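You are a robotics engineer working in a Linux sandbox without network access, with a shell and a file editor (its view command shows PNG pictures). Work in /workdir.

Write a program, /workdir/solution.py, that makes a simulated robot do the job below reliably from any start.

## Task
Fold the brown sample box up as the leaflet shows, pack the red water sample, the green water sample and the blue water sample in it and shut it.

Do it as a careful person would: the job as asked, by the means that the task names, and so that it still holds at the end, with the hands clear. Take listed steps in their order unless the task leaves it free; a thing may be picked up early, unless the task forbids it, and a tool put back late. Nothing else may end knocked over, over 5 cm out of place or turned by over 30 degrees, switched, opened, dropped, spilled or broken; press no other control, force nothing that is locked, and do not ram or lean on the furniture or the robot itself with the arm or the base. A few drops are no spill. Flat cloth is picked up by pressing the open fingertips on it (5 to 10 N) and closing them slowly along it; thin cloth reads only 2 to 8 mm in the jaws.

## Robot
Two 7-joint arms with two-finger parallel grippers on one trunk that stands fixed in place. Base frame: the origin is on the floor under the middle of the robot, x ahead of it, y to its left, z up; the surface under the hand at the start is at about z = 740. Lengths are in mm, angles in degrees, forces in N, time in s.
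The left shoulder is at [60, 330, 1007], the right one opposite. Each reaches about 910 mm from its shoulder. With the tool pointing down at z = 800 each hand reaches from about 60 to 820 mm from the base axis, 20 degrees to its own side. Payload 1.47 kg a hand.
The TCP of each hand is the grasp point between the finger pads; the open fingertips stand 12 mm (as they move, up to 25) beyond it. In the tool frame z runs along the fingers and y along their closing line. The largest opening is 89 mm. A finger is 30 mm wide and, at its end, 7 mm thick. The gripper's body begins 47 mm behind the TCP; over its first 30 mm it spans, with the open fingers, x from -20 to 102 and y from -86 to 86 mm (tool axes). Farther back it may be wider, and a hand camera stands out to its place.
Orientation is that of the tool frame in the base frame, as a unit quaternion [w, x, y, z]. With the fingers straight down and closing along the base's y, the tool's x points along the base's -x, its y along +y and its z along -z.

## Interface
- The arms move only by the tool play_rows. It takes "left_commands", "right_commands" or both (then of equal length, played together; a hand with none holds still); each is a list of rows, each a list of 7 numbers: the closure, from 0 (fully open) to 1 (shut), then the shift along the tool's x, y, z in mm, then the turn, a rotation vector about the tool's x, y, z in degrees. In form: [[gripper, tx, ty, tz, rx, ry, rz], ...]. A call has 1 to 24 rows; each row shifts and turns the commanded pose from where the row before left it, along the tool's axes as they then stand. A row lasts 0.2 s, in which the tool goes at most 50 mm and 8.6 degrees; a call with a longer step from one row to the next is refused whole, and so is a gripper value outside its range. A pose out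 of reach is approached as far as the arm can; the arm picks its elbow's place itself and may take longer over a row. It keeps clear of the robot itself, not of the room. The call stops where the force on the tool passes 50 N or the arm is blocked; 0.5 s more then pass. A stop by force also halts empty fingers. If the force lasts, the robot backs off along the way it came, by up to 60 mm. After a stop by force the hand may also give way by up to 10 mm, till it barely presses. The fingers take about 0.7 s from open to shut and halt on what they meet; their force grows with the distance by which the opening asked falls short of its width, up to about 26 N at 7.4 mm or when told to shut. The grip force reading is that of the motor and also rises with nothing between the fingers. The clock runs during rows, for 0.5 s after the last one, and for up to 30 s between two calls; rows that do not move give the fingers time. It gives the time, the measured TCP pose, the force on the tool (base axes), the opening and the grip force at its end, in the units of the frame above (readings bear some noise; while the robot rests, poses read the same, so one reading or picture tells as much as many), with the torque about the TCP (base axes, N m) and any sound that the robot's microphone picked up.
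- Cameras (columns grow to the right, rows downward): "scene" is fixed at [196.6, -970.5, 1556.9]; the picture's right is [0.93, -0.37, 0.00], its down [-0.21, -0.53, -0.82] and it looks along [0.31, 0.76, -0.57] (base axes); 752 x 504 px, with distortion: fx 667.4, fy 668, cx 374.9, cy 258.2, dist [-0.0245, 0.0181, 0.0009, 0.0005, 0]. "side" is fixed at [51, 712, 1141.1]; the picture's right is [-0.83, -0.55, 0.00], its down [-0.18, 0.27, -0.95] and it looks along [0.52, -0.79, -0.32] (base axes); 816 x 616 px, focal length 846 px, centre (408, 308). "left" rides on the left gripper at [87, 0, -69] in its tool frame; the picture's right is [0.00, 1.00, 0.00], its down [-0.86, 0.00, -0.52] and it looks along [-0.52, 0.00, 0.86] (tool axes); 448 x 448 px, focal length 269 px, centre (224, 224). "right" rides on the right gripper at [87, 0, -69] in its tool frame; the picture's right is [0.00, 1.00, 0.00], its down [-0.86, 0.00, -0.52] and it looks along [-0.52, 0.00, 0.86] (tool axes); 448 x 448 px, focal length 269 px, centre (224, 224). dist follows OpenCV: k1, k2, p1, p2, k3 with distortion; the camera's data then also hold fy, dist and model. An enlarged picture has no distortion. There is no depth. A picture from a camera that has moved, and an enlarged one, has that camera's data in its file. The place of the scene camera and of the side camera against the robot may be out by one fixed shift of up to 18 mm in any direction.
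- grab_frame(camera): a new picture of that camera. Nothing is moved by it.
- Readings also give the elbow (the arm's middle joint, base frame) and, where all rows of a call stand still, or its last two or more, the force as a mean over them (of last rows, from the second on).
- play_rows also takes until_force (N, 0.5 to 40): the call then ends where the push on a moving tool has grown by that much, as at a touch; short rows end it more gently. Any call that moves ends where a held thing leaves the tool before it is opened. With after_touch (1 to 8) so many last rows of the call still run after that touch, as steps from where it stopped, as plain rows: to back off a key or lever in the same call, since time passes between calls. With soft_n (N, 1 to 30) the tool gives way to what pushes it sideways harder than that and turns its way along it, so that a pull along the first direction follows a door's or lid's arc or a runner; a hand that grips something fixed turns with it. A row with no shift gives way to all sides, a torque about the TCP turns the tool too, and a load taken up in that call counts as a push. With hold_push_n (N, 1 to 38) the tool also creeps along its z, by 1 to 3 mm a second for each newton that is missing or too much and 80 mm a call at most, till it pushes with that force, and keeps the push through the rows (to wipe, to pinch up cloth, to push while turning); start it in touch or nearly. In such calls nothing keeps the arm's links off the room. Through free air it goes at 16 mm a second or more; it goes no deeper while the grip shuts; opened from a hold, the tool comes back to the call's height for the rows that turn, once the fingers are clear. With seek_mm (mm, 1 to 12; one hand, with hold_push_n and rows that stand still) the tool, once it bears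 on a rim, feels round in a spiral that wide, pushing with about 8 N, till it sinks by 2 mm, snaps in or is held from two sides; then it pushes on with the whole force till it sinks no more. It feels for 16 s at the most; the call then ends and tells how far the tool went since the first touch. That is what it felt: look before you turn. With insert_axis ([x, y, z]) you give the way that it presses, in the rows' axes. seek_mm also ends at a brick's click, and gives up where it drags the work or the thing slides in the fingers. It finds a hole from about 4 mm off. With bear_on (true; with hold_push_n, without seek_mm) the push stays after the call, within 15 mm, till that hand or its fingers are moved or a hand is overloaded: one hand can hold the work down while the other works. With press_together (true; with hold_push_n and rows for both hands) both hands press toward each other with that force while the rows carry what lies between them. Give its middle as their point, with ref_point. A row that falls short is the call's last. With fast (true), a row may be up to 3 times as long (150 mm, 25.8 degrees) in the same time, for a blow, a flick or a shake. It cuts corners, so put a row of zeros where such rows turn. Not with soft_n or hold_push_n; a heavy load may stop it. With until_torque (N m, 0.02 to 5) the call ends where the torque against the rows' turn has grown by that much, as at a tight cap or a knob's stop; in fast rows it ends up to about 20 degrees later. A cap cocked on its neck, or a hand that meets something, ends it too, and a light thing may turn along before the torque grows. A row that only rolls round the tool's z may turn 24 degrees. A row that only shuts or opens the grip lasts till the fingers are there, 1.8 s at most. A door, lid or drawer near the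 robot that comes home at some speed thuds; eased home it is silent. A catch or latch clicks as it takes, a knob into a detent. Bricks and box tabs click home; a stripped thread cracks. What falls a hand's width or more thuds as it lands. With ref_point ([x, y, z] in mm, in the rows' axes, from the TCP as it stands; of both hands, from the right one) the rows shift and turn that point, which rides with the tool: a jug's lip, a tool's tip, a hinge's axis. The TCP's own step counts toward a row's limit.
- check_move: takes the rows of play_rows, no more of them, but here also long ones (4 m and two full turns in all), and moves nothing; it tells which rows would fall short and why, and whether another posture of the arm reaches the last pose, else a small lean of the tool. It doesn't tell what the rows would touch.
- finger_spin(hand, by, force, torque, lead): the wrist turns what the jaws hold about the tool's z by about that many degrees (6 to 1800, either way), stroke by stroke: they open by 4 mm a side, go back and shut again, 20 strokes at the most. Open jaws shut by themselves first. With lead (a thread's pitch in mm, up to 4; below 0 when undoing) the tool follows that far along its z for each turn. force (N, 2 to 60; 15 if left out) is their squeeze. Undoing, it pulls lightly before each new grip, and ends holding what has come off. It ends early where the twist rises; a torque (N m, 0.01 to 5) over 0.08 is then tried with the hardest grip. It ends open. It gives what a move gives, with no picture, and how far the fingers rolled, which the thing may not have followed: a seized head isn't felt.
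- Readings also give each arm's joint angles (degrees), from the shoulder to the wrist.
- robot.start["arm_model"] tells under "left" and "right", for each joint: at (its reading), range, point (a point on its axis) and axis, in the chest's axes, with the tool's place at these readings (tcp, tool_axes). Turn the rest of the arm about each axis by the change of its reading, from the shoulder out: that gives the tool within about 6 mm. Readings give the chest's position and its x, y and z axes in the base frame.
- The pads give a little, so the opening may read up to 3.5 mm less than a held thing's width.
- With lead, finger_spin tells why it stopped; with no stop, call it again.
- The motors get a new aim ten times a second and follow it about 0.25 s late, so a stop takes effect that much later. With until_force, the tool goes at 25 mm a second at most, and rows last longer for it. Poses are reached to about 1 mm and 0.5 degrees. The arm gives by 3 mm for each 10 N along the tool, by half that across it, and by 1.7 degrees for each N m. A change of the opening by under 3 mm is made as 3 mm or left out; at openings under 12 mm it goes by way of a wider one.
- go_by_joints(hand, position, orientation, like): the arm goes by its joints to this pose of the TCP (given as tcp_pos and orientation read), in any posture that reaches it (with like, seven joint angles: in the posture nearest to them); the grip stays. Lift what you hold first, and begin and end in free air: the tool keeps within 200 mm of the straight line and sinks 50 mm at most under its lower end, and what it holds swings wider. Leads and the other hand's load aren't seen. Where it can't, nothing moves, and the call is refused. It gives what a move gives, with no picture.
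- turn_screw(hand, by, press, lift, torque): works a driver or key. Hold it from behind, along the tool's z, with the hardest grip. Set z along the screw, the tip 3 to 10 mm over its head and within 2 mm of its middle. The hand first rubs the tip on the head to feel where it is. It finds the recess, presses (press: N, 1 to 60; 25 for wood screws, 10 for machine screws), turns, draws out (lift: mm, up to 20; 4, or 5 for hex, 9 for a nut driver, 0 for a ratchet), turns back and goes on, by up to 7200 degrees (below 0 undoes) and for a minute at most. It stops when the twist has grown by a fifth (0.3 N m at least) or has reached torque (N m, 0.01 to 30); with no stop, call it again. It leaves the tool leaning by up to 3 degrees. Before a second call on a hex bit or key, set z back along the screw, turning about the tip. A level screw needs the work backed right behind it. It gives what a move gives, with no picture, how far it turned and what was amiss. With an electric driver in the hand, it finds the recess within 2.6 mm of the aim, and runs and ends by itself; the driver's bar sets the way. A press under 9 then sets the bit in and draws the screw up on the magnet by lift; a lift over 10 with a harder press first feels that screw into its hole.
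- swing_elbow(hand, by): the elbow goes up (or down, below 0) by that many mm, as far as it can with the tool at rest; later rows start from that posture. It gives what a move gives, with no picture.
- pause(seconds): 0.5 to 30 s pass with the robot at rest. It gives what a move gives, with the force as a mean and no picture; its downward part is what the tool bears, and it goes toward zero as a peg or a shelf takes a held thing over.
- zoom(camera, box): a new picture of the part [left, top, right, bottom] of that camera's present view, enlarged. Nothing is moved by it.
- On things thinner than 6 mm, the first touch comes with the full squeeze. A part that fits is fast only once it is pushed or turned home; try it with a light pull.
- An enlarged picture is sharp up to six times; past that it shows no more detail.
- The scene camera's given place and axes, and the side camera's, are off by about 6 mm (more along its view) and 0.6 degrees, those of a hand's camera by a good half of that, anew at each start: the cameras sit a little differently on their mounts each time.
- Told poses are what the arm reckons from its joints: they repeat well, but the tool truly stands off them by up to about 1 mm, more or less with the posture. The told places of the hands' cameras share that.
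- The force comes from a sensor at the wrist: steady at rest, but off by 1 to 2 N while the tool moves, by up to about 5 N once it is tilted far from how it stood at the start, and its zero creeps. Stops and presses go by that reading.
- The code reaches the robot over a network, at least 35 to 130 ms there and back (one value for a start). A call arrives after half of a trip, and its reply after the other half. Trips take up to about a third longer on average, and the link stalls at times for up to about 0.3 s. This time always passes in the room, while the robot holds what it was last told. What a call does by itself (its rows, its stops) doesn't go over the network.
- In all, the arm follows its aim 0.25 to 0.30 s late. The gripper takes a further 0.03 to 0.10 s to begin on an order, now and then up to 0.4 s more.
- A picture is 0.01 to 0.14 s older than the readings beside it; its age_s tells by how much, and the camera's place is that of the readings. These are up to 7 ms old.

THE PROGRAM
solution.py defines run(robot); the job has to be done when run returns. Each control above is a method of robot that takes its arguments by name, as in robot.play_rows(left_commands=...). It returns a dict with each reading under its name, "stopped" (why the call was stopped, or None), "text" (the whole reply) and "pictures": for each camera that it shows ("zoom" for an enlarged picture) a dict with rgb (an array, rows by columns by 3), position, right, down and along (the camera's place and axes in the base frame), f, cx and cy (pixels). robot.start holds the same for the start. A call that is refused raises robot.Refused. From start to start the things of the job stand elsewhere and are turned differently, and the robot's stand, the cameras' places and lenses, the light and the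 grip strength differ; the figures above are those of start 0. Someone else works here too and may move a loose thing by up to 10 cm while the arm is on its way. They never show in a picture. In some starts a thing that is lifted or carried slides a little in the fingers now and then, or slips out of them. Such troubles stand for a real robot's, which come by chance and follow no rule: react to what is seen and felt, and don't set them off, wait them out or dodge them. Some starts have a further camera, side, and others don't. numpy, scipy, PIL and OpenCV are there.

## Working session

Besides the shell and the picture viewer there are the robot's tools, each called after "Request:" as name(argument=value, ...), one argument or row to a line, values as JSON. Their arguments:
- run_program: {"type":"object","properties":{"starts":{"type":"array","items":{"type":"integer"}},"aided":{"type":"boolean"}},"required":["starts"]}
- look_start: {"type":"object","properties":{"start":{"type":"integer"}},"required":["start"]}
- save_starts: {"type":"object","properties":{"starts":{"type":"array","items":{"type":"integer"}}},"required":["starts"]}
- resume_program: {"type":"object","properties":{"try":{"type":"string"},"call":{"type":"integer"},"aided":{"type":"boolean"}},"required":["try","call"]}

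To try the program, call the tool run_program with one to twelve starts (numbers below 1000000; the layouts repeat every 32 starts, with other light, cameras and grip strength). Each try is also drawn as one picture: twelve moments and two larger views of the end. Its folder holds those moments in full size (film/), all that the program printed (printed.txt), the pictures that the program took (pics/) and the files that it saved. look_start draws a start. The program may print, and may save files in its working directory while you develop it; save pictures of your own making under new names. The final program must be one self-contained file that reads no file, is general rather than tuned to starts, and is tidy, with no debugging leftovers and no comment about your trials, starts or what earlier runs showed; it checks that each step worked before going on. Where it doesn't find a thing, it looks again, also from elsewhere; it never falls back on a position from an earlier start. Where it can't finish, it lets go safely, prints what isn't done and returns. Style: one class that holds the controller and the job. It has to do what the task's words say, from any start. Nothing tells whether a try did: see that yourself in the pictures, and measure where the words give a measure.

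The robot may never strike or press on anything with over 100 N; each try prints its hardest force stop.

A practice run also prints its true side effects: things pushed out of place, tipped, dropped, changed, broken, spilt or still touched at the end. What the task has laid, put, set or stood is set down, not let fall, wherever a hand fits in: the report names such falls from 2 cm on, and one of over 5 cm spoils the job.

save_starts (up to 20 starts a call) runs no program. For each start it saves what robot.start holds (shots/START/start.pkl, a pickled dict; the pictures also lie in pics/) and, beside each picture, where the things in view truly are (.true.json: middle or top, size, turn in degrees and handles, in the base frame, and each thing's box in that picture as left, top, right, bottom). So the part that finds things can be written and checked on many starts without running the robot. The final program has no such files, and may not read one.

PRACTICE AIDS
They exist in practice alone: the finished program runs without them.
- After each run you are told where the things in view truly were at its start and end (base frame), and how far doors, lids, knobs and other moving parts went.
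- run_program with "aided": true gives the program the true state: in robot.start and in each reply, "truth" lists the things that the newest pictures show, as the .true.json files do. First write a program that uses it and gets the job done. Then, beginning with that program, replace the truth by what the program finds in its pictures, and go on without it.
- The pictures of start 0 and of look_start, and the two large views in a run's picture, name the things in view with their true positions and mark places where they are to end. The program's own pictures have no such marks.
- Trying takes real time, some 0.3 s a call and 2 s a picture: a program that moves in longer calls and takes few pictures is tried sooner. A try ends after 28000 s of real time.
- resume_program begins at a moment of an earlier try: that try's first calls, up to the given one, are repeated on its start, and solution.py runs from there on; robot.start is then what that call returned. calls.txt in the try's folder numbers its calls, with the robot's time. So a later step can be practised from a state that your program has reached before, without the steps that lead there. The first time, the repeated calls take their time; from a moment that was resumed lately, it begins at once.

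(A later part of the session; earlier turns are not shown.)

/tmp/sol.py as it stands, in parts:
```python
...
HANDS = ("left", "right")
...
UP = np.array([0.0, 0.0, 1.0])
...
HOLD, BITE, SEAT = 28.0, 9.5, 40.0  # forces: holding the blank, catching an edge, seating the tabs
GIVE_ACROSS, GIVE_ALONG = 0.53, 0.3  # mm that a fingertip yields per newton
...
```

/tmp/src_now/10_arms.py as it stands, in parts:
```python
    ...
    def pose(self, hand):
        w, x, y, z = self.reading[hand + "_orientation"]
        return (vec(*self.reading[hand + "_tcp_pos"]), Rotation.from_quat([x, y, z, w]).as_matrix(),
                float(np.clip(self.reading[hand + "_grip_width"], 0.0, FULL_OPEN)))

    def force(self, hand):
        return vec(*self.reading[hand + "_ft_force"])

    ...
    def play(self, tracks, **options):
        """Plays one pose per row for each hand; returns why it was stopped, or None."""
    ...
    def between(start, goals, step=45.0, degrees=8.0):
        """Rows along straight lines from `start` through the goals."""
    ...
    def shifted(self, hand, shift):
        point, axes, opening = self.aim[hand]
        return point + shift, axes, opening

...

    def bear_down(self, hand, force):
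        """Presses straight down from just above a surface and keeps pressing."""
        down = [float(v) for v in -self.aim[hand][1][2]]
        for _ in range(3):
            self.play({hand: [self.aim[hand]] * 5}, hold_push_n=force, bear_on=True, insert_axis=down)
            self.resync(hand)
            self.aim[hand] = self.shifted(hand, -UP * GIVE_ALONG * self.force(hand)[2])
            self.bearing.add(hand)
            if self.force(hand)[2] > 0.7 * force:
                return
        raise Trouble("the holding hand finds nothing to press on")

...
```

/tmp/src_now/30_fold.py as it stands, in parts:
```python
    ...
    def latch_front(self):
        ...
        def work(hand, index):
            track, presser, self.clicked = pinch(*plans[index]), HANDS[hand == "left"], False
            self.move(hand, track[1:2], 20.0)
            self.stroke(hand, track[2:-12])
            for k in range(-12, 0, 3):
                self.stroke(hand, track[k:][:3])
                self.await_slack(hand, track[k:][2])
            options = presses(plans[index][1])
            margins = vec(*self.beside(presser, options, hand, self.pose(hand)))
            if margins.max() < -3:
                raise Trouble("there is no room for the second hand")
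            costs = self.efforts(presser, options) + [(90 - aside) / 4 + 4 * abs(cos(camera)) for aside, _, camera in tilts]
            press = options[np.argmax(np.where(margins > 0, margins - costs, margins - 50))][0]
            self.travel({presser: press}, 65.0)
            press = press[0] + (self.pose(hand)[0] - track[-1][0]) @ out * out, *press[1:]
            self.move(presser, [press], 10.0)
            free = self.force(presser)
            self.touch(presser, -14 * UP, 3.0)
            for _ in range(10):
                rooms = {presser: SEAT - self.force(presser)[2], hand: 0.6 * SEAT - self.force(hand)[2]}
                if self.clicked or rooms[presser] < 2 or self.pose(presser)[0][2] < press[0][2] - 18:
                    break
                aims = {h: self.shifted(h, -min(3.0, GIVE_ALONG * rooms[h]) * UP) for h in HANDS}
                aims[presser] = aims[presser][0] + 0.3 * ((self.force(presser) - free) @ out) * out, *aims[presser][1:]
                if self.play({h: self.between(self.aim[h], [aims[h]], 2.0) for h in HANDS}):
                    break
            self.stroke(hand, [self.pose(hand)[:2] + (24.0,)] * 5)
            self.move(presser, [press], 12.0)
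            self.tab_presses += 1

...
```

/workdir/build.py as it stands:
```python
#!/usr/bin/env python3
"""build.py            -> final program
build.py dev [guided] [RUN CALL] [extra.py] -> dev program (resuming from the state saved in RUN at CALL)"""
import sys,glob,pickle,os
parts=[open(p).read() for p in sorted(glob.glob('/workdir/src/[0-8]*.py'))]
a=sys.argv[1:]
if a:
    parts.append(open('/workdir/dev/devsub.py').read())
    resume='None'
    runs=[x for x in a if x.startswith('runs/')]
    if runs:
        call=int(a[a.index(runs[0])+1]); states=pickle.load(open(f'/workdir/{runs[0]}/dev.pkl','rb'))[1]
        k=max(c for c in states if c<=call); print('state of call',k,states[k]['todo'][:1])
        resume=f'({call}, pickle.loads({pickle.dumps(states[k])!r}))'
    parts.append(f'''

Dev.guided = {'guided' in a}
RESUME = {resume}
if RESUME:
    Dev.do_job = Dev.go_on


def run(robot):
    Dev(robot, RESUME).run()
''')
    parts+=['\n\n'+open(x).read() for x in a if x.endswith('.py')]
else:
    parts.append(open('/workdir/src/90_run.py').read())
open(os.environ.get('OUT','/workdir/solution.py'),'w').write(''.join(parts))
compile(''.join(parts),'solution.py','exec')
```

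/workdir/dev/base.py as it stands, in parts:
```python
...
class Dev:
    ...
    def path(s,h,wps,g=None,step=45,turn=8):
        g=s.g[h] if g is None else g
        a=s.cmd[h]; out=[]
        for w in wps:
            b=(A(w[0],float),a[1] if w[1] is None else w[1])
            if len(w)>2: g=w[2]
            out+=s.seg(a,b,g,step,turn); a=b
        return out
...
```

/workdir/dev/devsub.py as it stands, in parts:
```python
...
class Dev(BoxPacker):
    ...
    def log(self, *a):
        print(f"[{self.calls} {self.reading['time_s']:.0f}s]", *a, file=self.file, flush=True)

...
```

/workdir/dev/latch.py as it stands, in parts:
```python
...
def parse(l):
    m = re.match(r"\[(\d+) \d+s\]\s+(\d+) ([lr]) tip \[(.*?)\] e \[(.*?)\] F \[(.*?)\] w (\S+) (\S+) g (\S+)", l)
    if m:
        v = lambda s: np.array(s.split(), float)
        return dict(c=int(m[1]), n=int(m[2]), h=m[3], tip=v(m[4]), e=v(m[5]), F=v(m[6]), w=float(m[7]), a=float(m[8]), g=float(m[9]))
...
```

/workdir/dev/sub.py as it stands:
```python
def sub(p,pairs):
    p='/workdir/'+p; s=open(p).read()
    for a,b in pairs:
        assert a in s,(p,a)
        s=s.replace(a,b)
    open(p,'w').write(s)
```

View /workdir/runs/062_start1034/film.png

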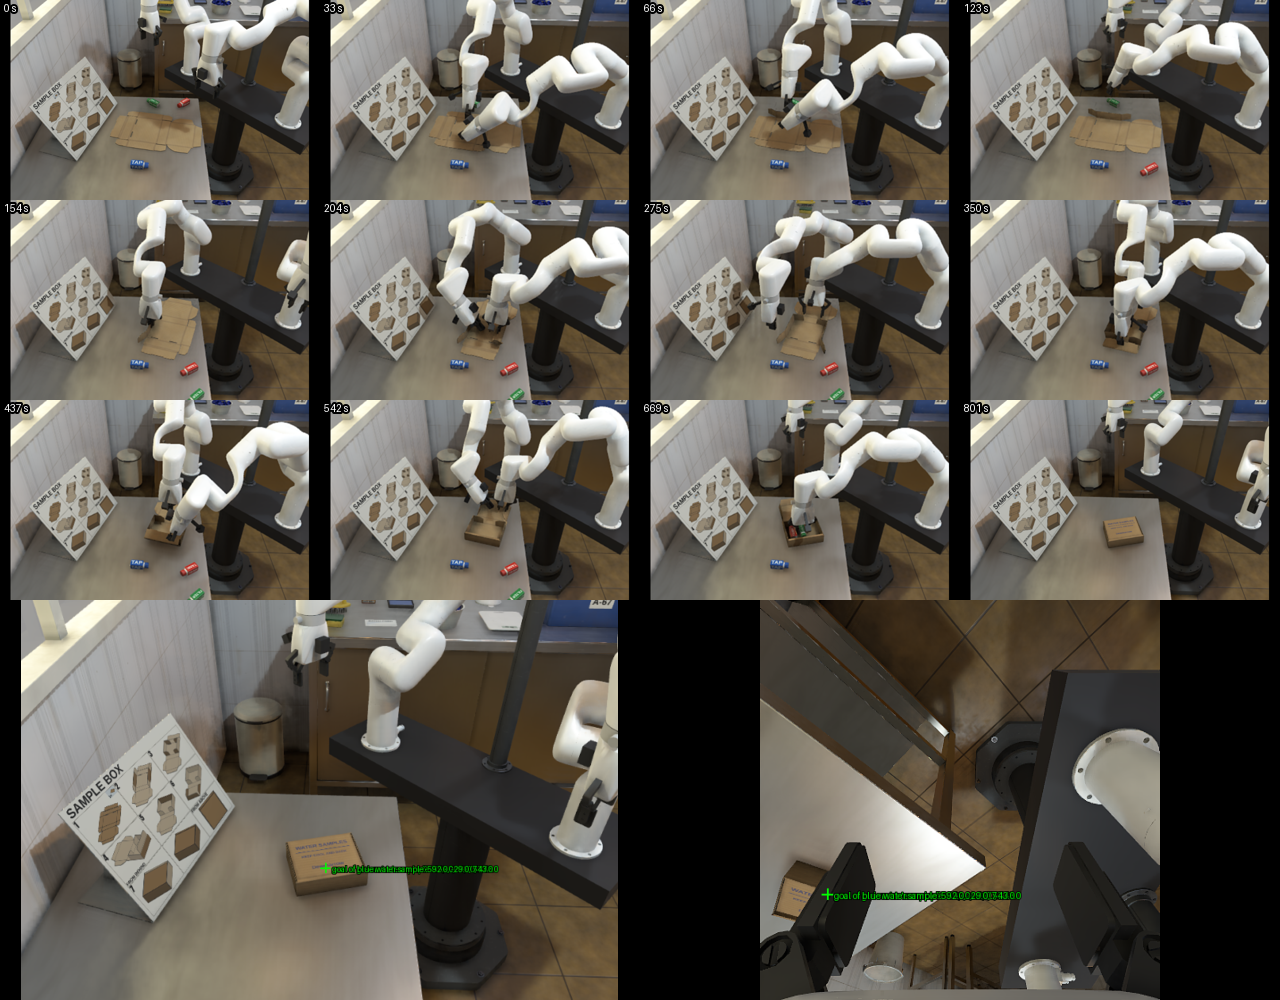

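```bash
cd /workdir && awk '/\[23[3-9] /,/\[255 /' runs/062_start1024/log.txt | sed -E 's/\[ +/[/g; s/  +/ /g' | cut -c1-260 | grep -v elbows; cat dev/latch.py
```

```text
[233 425s] 1 l tip [-50.6 -65.9 62.6] e [-0.2 0.1 1.1] F [0.3 0.5 0. ] w 0.0 0.0 g 21.8
[234 427s] 7 l tip [-50.4 -66.8 53.2] e [0. 0. 0.] F [0.2 0.8 1.4] w 0.0 0.0 g 22.3
[235 428s] 2 l tip [-50.4 -67. 52.6] e [-0. -0.3 2.8] F [0.3 1.1 4.3] w 0.0 0.0 g 22.4
[235 428s] 2 r tip [46.7 -65.7 19.3] e [1.7 1.3 6.7] F [-2.8 -0.1 5.6] w 9.2 2.0 g 16.9
[236 429s] 2 l tip [-50.4 -67. 52.1] e [-0.1 -0.4 5.2] F [0.5 0.2 8.2] w 0.0 0.0 g 22.4
[236 429s] 2 r tip [46.8 -65.6 19.3] e [1.8 1.4 9.7] F [-5.9 -0.2 11.4] w 9.2 2.0 g 16.3
[237 430s] 2 l tip [-50.3 -67.1 51.6] e [-0. -0.4 7.7] F [0. 1.3 11.3] w 0.0 0.0 g 22.5
[237 430s] 2 r tip [47. -65.7 19.2] e [1.9 1.3 12.6] F [-8.6 -0.3 17. ] w 9.2 2.0 g 16.5
[238 431s] 2 l tip [-50.2 -67.3 51.3] e [0.1 -0.8 10.3] F [-0.3 2.5 15.6] w 0.0 0.0 g 22.6
[238 431s] 2 r tip [46.9 -65.7 19.2] e [1.9 1.3 14.7] F [-10. -0.6 20.6] w 9.2 2.0 g 17.0
[239 432s] 2 l tip [-50. -67.1 50.1] e [0.3 -1.1 12. ] F [-0.3 2.7 19.4] w 0.0 0.0 g 22.0
[239 432s] 1 r tip [47.3 -65.9 18. ] e [2.4 1.2 14.5] F [-9.2 -0.6 20. ] w 9.2 2.0 g 17.9
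[240 433s] 2 l tip [-49.7 -66.9 48.9] e [0.5 -1.6 13.8] F [-1.2 3.3 22.4] w 0.0 0.0 g 22.0
[240 433s] 1 r tip [47.6 -65.7 16.8] e [2.6 1.4 14.5] F [-7. -0.5 20. ] w 9.6 2.0 g 17.4
[240 433s] ## SOUND heard: click, click
[241 434s] 5 r tip [48.8 -64.3 20.9] e [1. 1.4 4.2] F [-0.1 -0.1 -0.1] w 23.6 24.0 g 0.1
[242 436s] 3 l tip [-50.7 -65.7 61.3] e [-0.2 0.4 -0.1] F [0.2 0.1 0.4] w 0.0 0.0 g 21.9
[243 437s] 1 l tip [-50.3 -65.2 74.9] e [0.2 0.8 -0.2] F [0.5 0.4 0. ] w 0.0 0.0 g 23.0
[243 437s] 2 r tip [48.5 -64.2 76.1] e [0.7 1.4 2.7] F [-0.2 -0.1 -0.6] w 23.6 24.0 g 0.1
[245 439s] 15 l tip [-36.5 -10.7 117.2] e [-111.8 -273.2 -188.8] F [0.2 0.3 0. ] w 88.8 88.9 g 0.1
[245 439s] 15 r tip [-8.4 -63.9 164.5] e [115.3 -2.7 -138.5] F [-0.1 0.1 0.1] w 88.4 88.9 g 0.0
[245 439s] ## SHORT left hand out of reach, approached as far as the arm can: row 3 (row 3: joint 5, 7 at its end (1 is at the shoulder); short by 19.0 mm and 10.0 degrees)
[247 441s] 2 l tip [-36.7 -10.3 192.2] e [-0.8 0.5 -0.5] F [0.4 -0.1 -0.1] w 88.8 88.9 g 0.1
[248 447s] ## UNTWIST [102.1 39.2 -53.8 103.6 176.5 -22.6 174.1] [20.6 19.3 8.9 99. -3.1 74.6 42.4] [-16.4 -46.7 0.1 146.1 0. 80.5 -88.6] [20.6 19.3 8.9 99. -3.1 74.6 42.4]
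[249 450s] 10 l tip [69.4 267.4 302.3] e [0.2 -0.3 -0.6] F [0.5 0.3 0.1] w 88.8 88.9 g 0.1
[249 450s] 10 r tip [-120.9 -60. 303. ] e [0.2 1.3 0.3] F [-0.3 0.1 0.1] w 88.4 88.9 g 0.0
[250 452s] ## UNTWIST [-57.8 -46.7 50.4 123.1 33.9 91. 72.6] [19.6 -17.7 7.7 120.3 2. 77.3 116.8] [-16.4 -46.5 0. 145.9 0.1 80.6 73.7] [19.6 -17.8 7.7 120.4 2. 77.3 116.8]
[251 454s] 4 l tip [69.2 268.9 302.4] e [-0. 1.2 -0.5] F [0.5 0.1 0.2] w 88.8 88.9 g 0.1
[251 454s] 4 r tip [-121.4 -59.2 303.1] e [-0.3 2.2 0.4] F [-0.1 -0. 0. ] w 88.4 88.9 g 0.0
[254 455s] ## check1 0.35 at [477.8 -33.9] 30.2 A=90 B=85 C=93
[254 455s] #### fold the left wing
[255 460s] 6 l tip [54.5 185.3 73.1] e [-0.2 -0.9 -0.9] F [0.6 0. 0.3] w 0.0 0.0 g 22.9
import re, sys, glob
import numpy as np
def parse(l):
    m = re.match(r"\[(\d+) \d+s\]\s+(\d+) ([lr]) tip \[(.*?)\] e \[(.*?)\] F \[(.*?)\] w (\S+) (\S+) g (\S+)", l)
    if m:
        v = lambda s: np.array(s.split(), float)
        return dict(c=int(m[1]), n=int(m[2]), h=m[3], tip=v(m[4]), e=v(m[5]), F=v(m[6]), w=float(m[7]), a=float(m[8]), g=float(m[9]))
np.set_printoptions(precision=1, suppress=True)
for run in (sys.argv[1:] if __name__ == "__main__" else []):
    t = open(run + "/log.txt").read()
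    m = re.search(r"fold the wall top(.*?)(####|## END)", t, re.S)
    if not m: continue
    for part in m[1].split("## pair")[1:]:
        head = part.split("\n")[0].split()
        wk = head[1][0]
        lines = part.split("\n")
        rows = [(k, parse(l)) for k, l in enumerate(lines) if parse(l)]
        click = next((k for k, l in enumerate(lines) if "click" in l), None)
        pin = [r for k, r in rows if r["h"] == wk and r["a"] == 2.0]
        out = f"{run[5:]:13s} {wk}{head[2]}"
        if not pin:
            print(out, "no pinch", [l[-40:] for l in lines if "TROUBLE" in l]); continue
        both = [(k, r) for k, r in rows if r["h"] != wk and r["c"] in [p["c"] for p in pin[1:]] and (click is None or k < click)]
        if not both:
            print(out, "no press", [l[-40:] for l in lines if "TROUBLE" in l]); continue
        touch = next(r for k, r in rows if r["h"] != wk and r["c"] == both[0][1]["c"] - 1)
        last = both[-1][1]; p = next(p for p in pin if p["c"] == last["c"])
        print(out, f"w{pin[0]['w']:.0f} y{pin[1]['tip'][1]:.1f} touch {touch['tip']} n{len(both)} end {last['tip'][1:]} F{last['F']} pinchF{p['F'][1:]} z{p['tip'][2]:.0f}", "CLICK" if click else "---")
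```

```bash
cd /workdir && cat > dev/seat.py <<'E'
import re,sys; sys.path.insert(0,'dev')
from latch import parse
for run in sys.argv[1:]:
    t=open(run+'/log.txt').read()
    m=re.search(r"fold the wall top(.*?)(####|## END)",t,re.S)
    if not m or '## pair' not in m[1]: continue
    part=m[1].split('## pair')[1]; wk=part.split()[1][0]; lines=part.split('\n')
    click=next((k for k,l in enumerate(lines) if 'click' in l),None)
    rows=[parse(l) for l in lines[:click] if parse(l)]
    P=[r for r in rows if r['h']!=wk][-6:]; W=[r for r in rows if r['h']==wk][-1]
    B=re.findall(r'true .*? B=(\d+)',t[m.start():])
    print(run[5:],'B',B[:1],' '.join(f"{r['tip'][2]:.1f}/{r['F'][2]:.0f}" for r in P),'pinch',W['tip'][2],W['F'][2],'click' if click else '--')
E
python3 dev/seat.py runs/061* runs/062*
```

```text
061_start33 B ['3'] 50.9/15 50.6/18 50.4/22 50.3/24 48.3/26 48.0/29 pinch 16.2 21.9 click
061_start34 B ['92'] 54.0/-0 53.8/7 53.7/14 53.7/19 52.7/24 51.7/29 pinch 13.4 18.6 click
061_start37 B ['3'] 49.4/10 49.2/13 49.1/17 48.9/19 47.6/21 47.0/25 pinch 15.7 20.7 click
061_start38 B ['3'] 54.0/-1 53.9/5 53.8/10 53.8/16 53.4/20 51.7/22 pinch 14.9 19.5 click
061_start40 B ['78'] 69.7/-1 61.2/0 54.0/1 53.7/10 53.6/19 52.0/21 pinch 13.1 16.7 click
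061_start41 B ['3'] 49.4/12 49.3/17 49.2/20 49.0/26 48.0/28 47.1/32 pinch 15.4 19.3 click
061_start55 B ['2'] 60.9/0 52.9/2 51.7/7 51.0/13 49.1/15 48.6/22 pinch 11.8 17.4 click
061_start60 B ['3'] 54.4/0 54.3/8 54.2/16 54.1/22 53.8/29 51.8/34 pinch 14.6 19.0 click
061_start63 B ['3'] 51.4/7 50.9/10 50.3/13 50.1/16 49.8/19 48.3/20 pinch 14.6 20.1 click
062_start1024 B [] 52.6/4 52.1/8 51.6/11 51.3/16 50.1/19 48.9/22 pinch 16.8 20.0 click
062_start1027 B [] 61.5/0 53.9/1 53.7/7 53.5/14 53.2/18 51.6/22 pinch 14.8 17.9 click
062_start1031 B [] 53.7/1 53.5/10 53.4/19 53.5/28 52.6/32 51.5/36 pinch 14.4 19.7 click
062_start1034 B [] 49.4/8 49.2/11 49.0/14 48.7/18 47.7/19 46.7/23 pinch 17.0 19.6 click
062_start1036 B [] 49.0/17 48.9/19 48.9/22 48.7/24 48.5/28 47.4/30 pinch 16.5 -0.2 click
062_start1037 B [] 61.7/-1 54.0/-1 53.9/8 53.7/17 52.2/19 51.1/24 pinch 13.4 20.2 click
062_start1038 B [] 49.1/13 48.9/17 48.8/19 48.7/23 48.7/26 46.7/27 pinch 17.2 20.7 click
062_start1039 B [] 54.0/16 54.0/19 53.7/24 53.7/30 52.8/32 51.6/35 pinch 14.2 19.8 click
062_start1040 B [] 70.0/-0 61.8/0 53.4/0 53.3/8 53.0/15 51.2/17 pinch 13.9 14.9 click
062_start1041 B [] 52.0/4 51.1/8 50.7/14 50.3/17 48.7/19 48.4/25 pinch 16.2 21.7 click
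```

```bash
cd /workdir && sed -i "s/B=re.findall(r'true .\*? B=(\\\\d+)',t\[m.start():\])/B=re.findall(r'## check.*true .*? B=(\\\\d+)',t[m.start():])[2:]/" dev/seat.py && python3 - <<'E'
import re,glob
for r in sorted(glob.glob('runs/061*')):
    t=open(r+'/log.txt').read(); k=t.find('fold the left wing')
    print(r[5:],re.findall(r'true .*? (A=\d+ B=\d+ C=\d+)',t[k:])[:1] if k>0 else None)
E
```

```text
061_start33 ['A=89 B=84 C=95']
061_start34 ['A=89 B=92 C=87']
061_start37 ['A=90 B=79 C=100']
061_start38 ['A=90 B=78 C=100']
061_start40 ['A=90 B=78 C=101']
061_start41 ['A=89 B=84 C=95']
061_start43 None
061_start55 ['A=90 B=78 C=101']
061_start60 ['A=89 B=92 C=87']
061_start63 ['A=90 B=79 C=100']
```

```bash
cd /workdir && cat > /tmp/e.py <<'E'
import sys; sys.path.insert(0,'/workdir/dev')
from sub import sub
sub('src/30_fold.py',[
('''                aims = {h: self.shifted(h, -min(3.0, GIVE_ALONG * rooms[h]) * UP) for h in HANDS}
                aims[presser] = aims[presser][0] + 0.3 * ((self.force(presser) - free) @ out) * out, *aims[presser][1:]
                if self.play({h: self.between(self.aim[h], [aims[h]], 2.0) for h in HANDS}):
                    break
''','''                stride = 3.0 if rooms[presser] > SEAT - 9 else 14.0
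                aims = {h: self.shifted(h, -min(stride, self.give(h) * rooms[h]) * UP) for h in HANDS}
                aims[presser] = aims[presser][0] + 0.3 * ((self.force(presser) - free) @ out) * out, *aims[presser][1:]
                if self.play({h: self.between(self.aim[h], [aims[h]], stride / 1.9) for h in HANDS}):
                    break
''')])
sub('src/10_arms.py',[
('''    def bear_down(self, hand, force):
''','''    def give(self, hand):
        """How far a hand that presses down yields per newton."""
        return np.clip((self.pose(hand)[0] - self.aim[hand][0])[2] / max(self.force(hand)[2], 5.0), GIVE_ALONG, GIVE_ACROSS)

    def bear_down(self, hand, force):
''')])
E
python3 /tmp/e.py; python3 build.py dev
```

```text
(no output)
```

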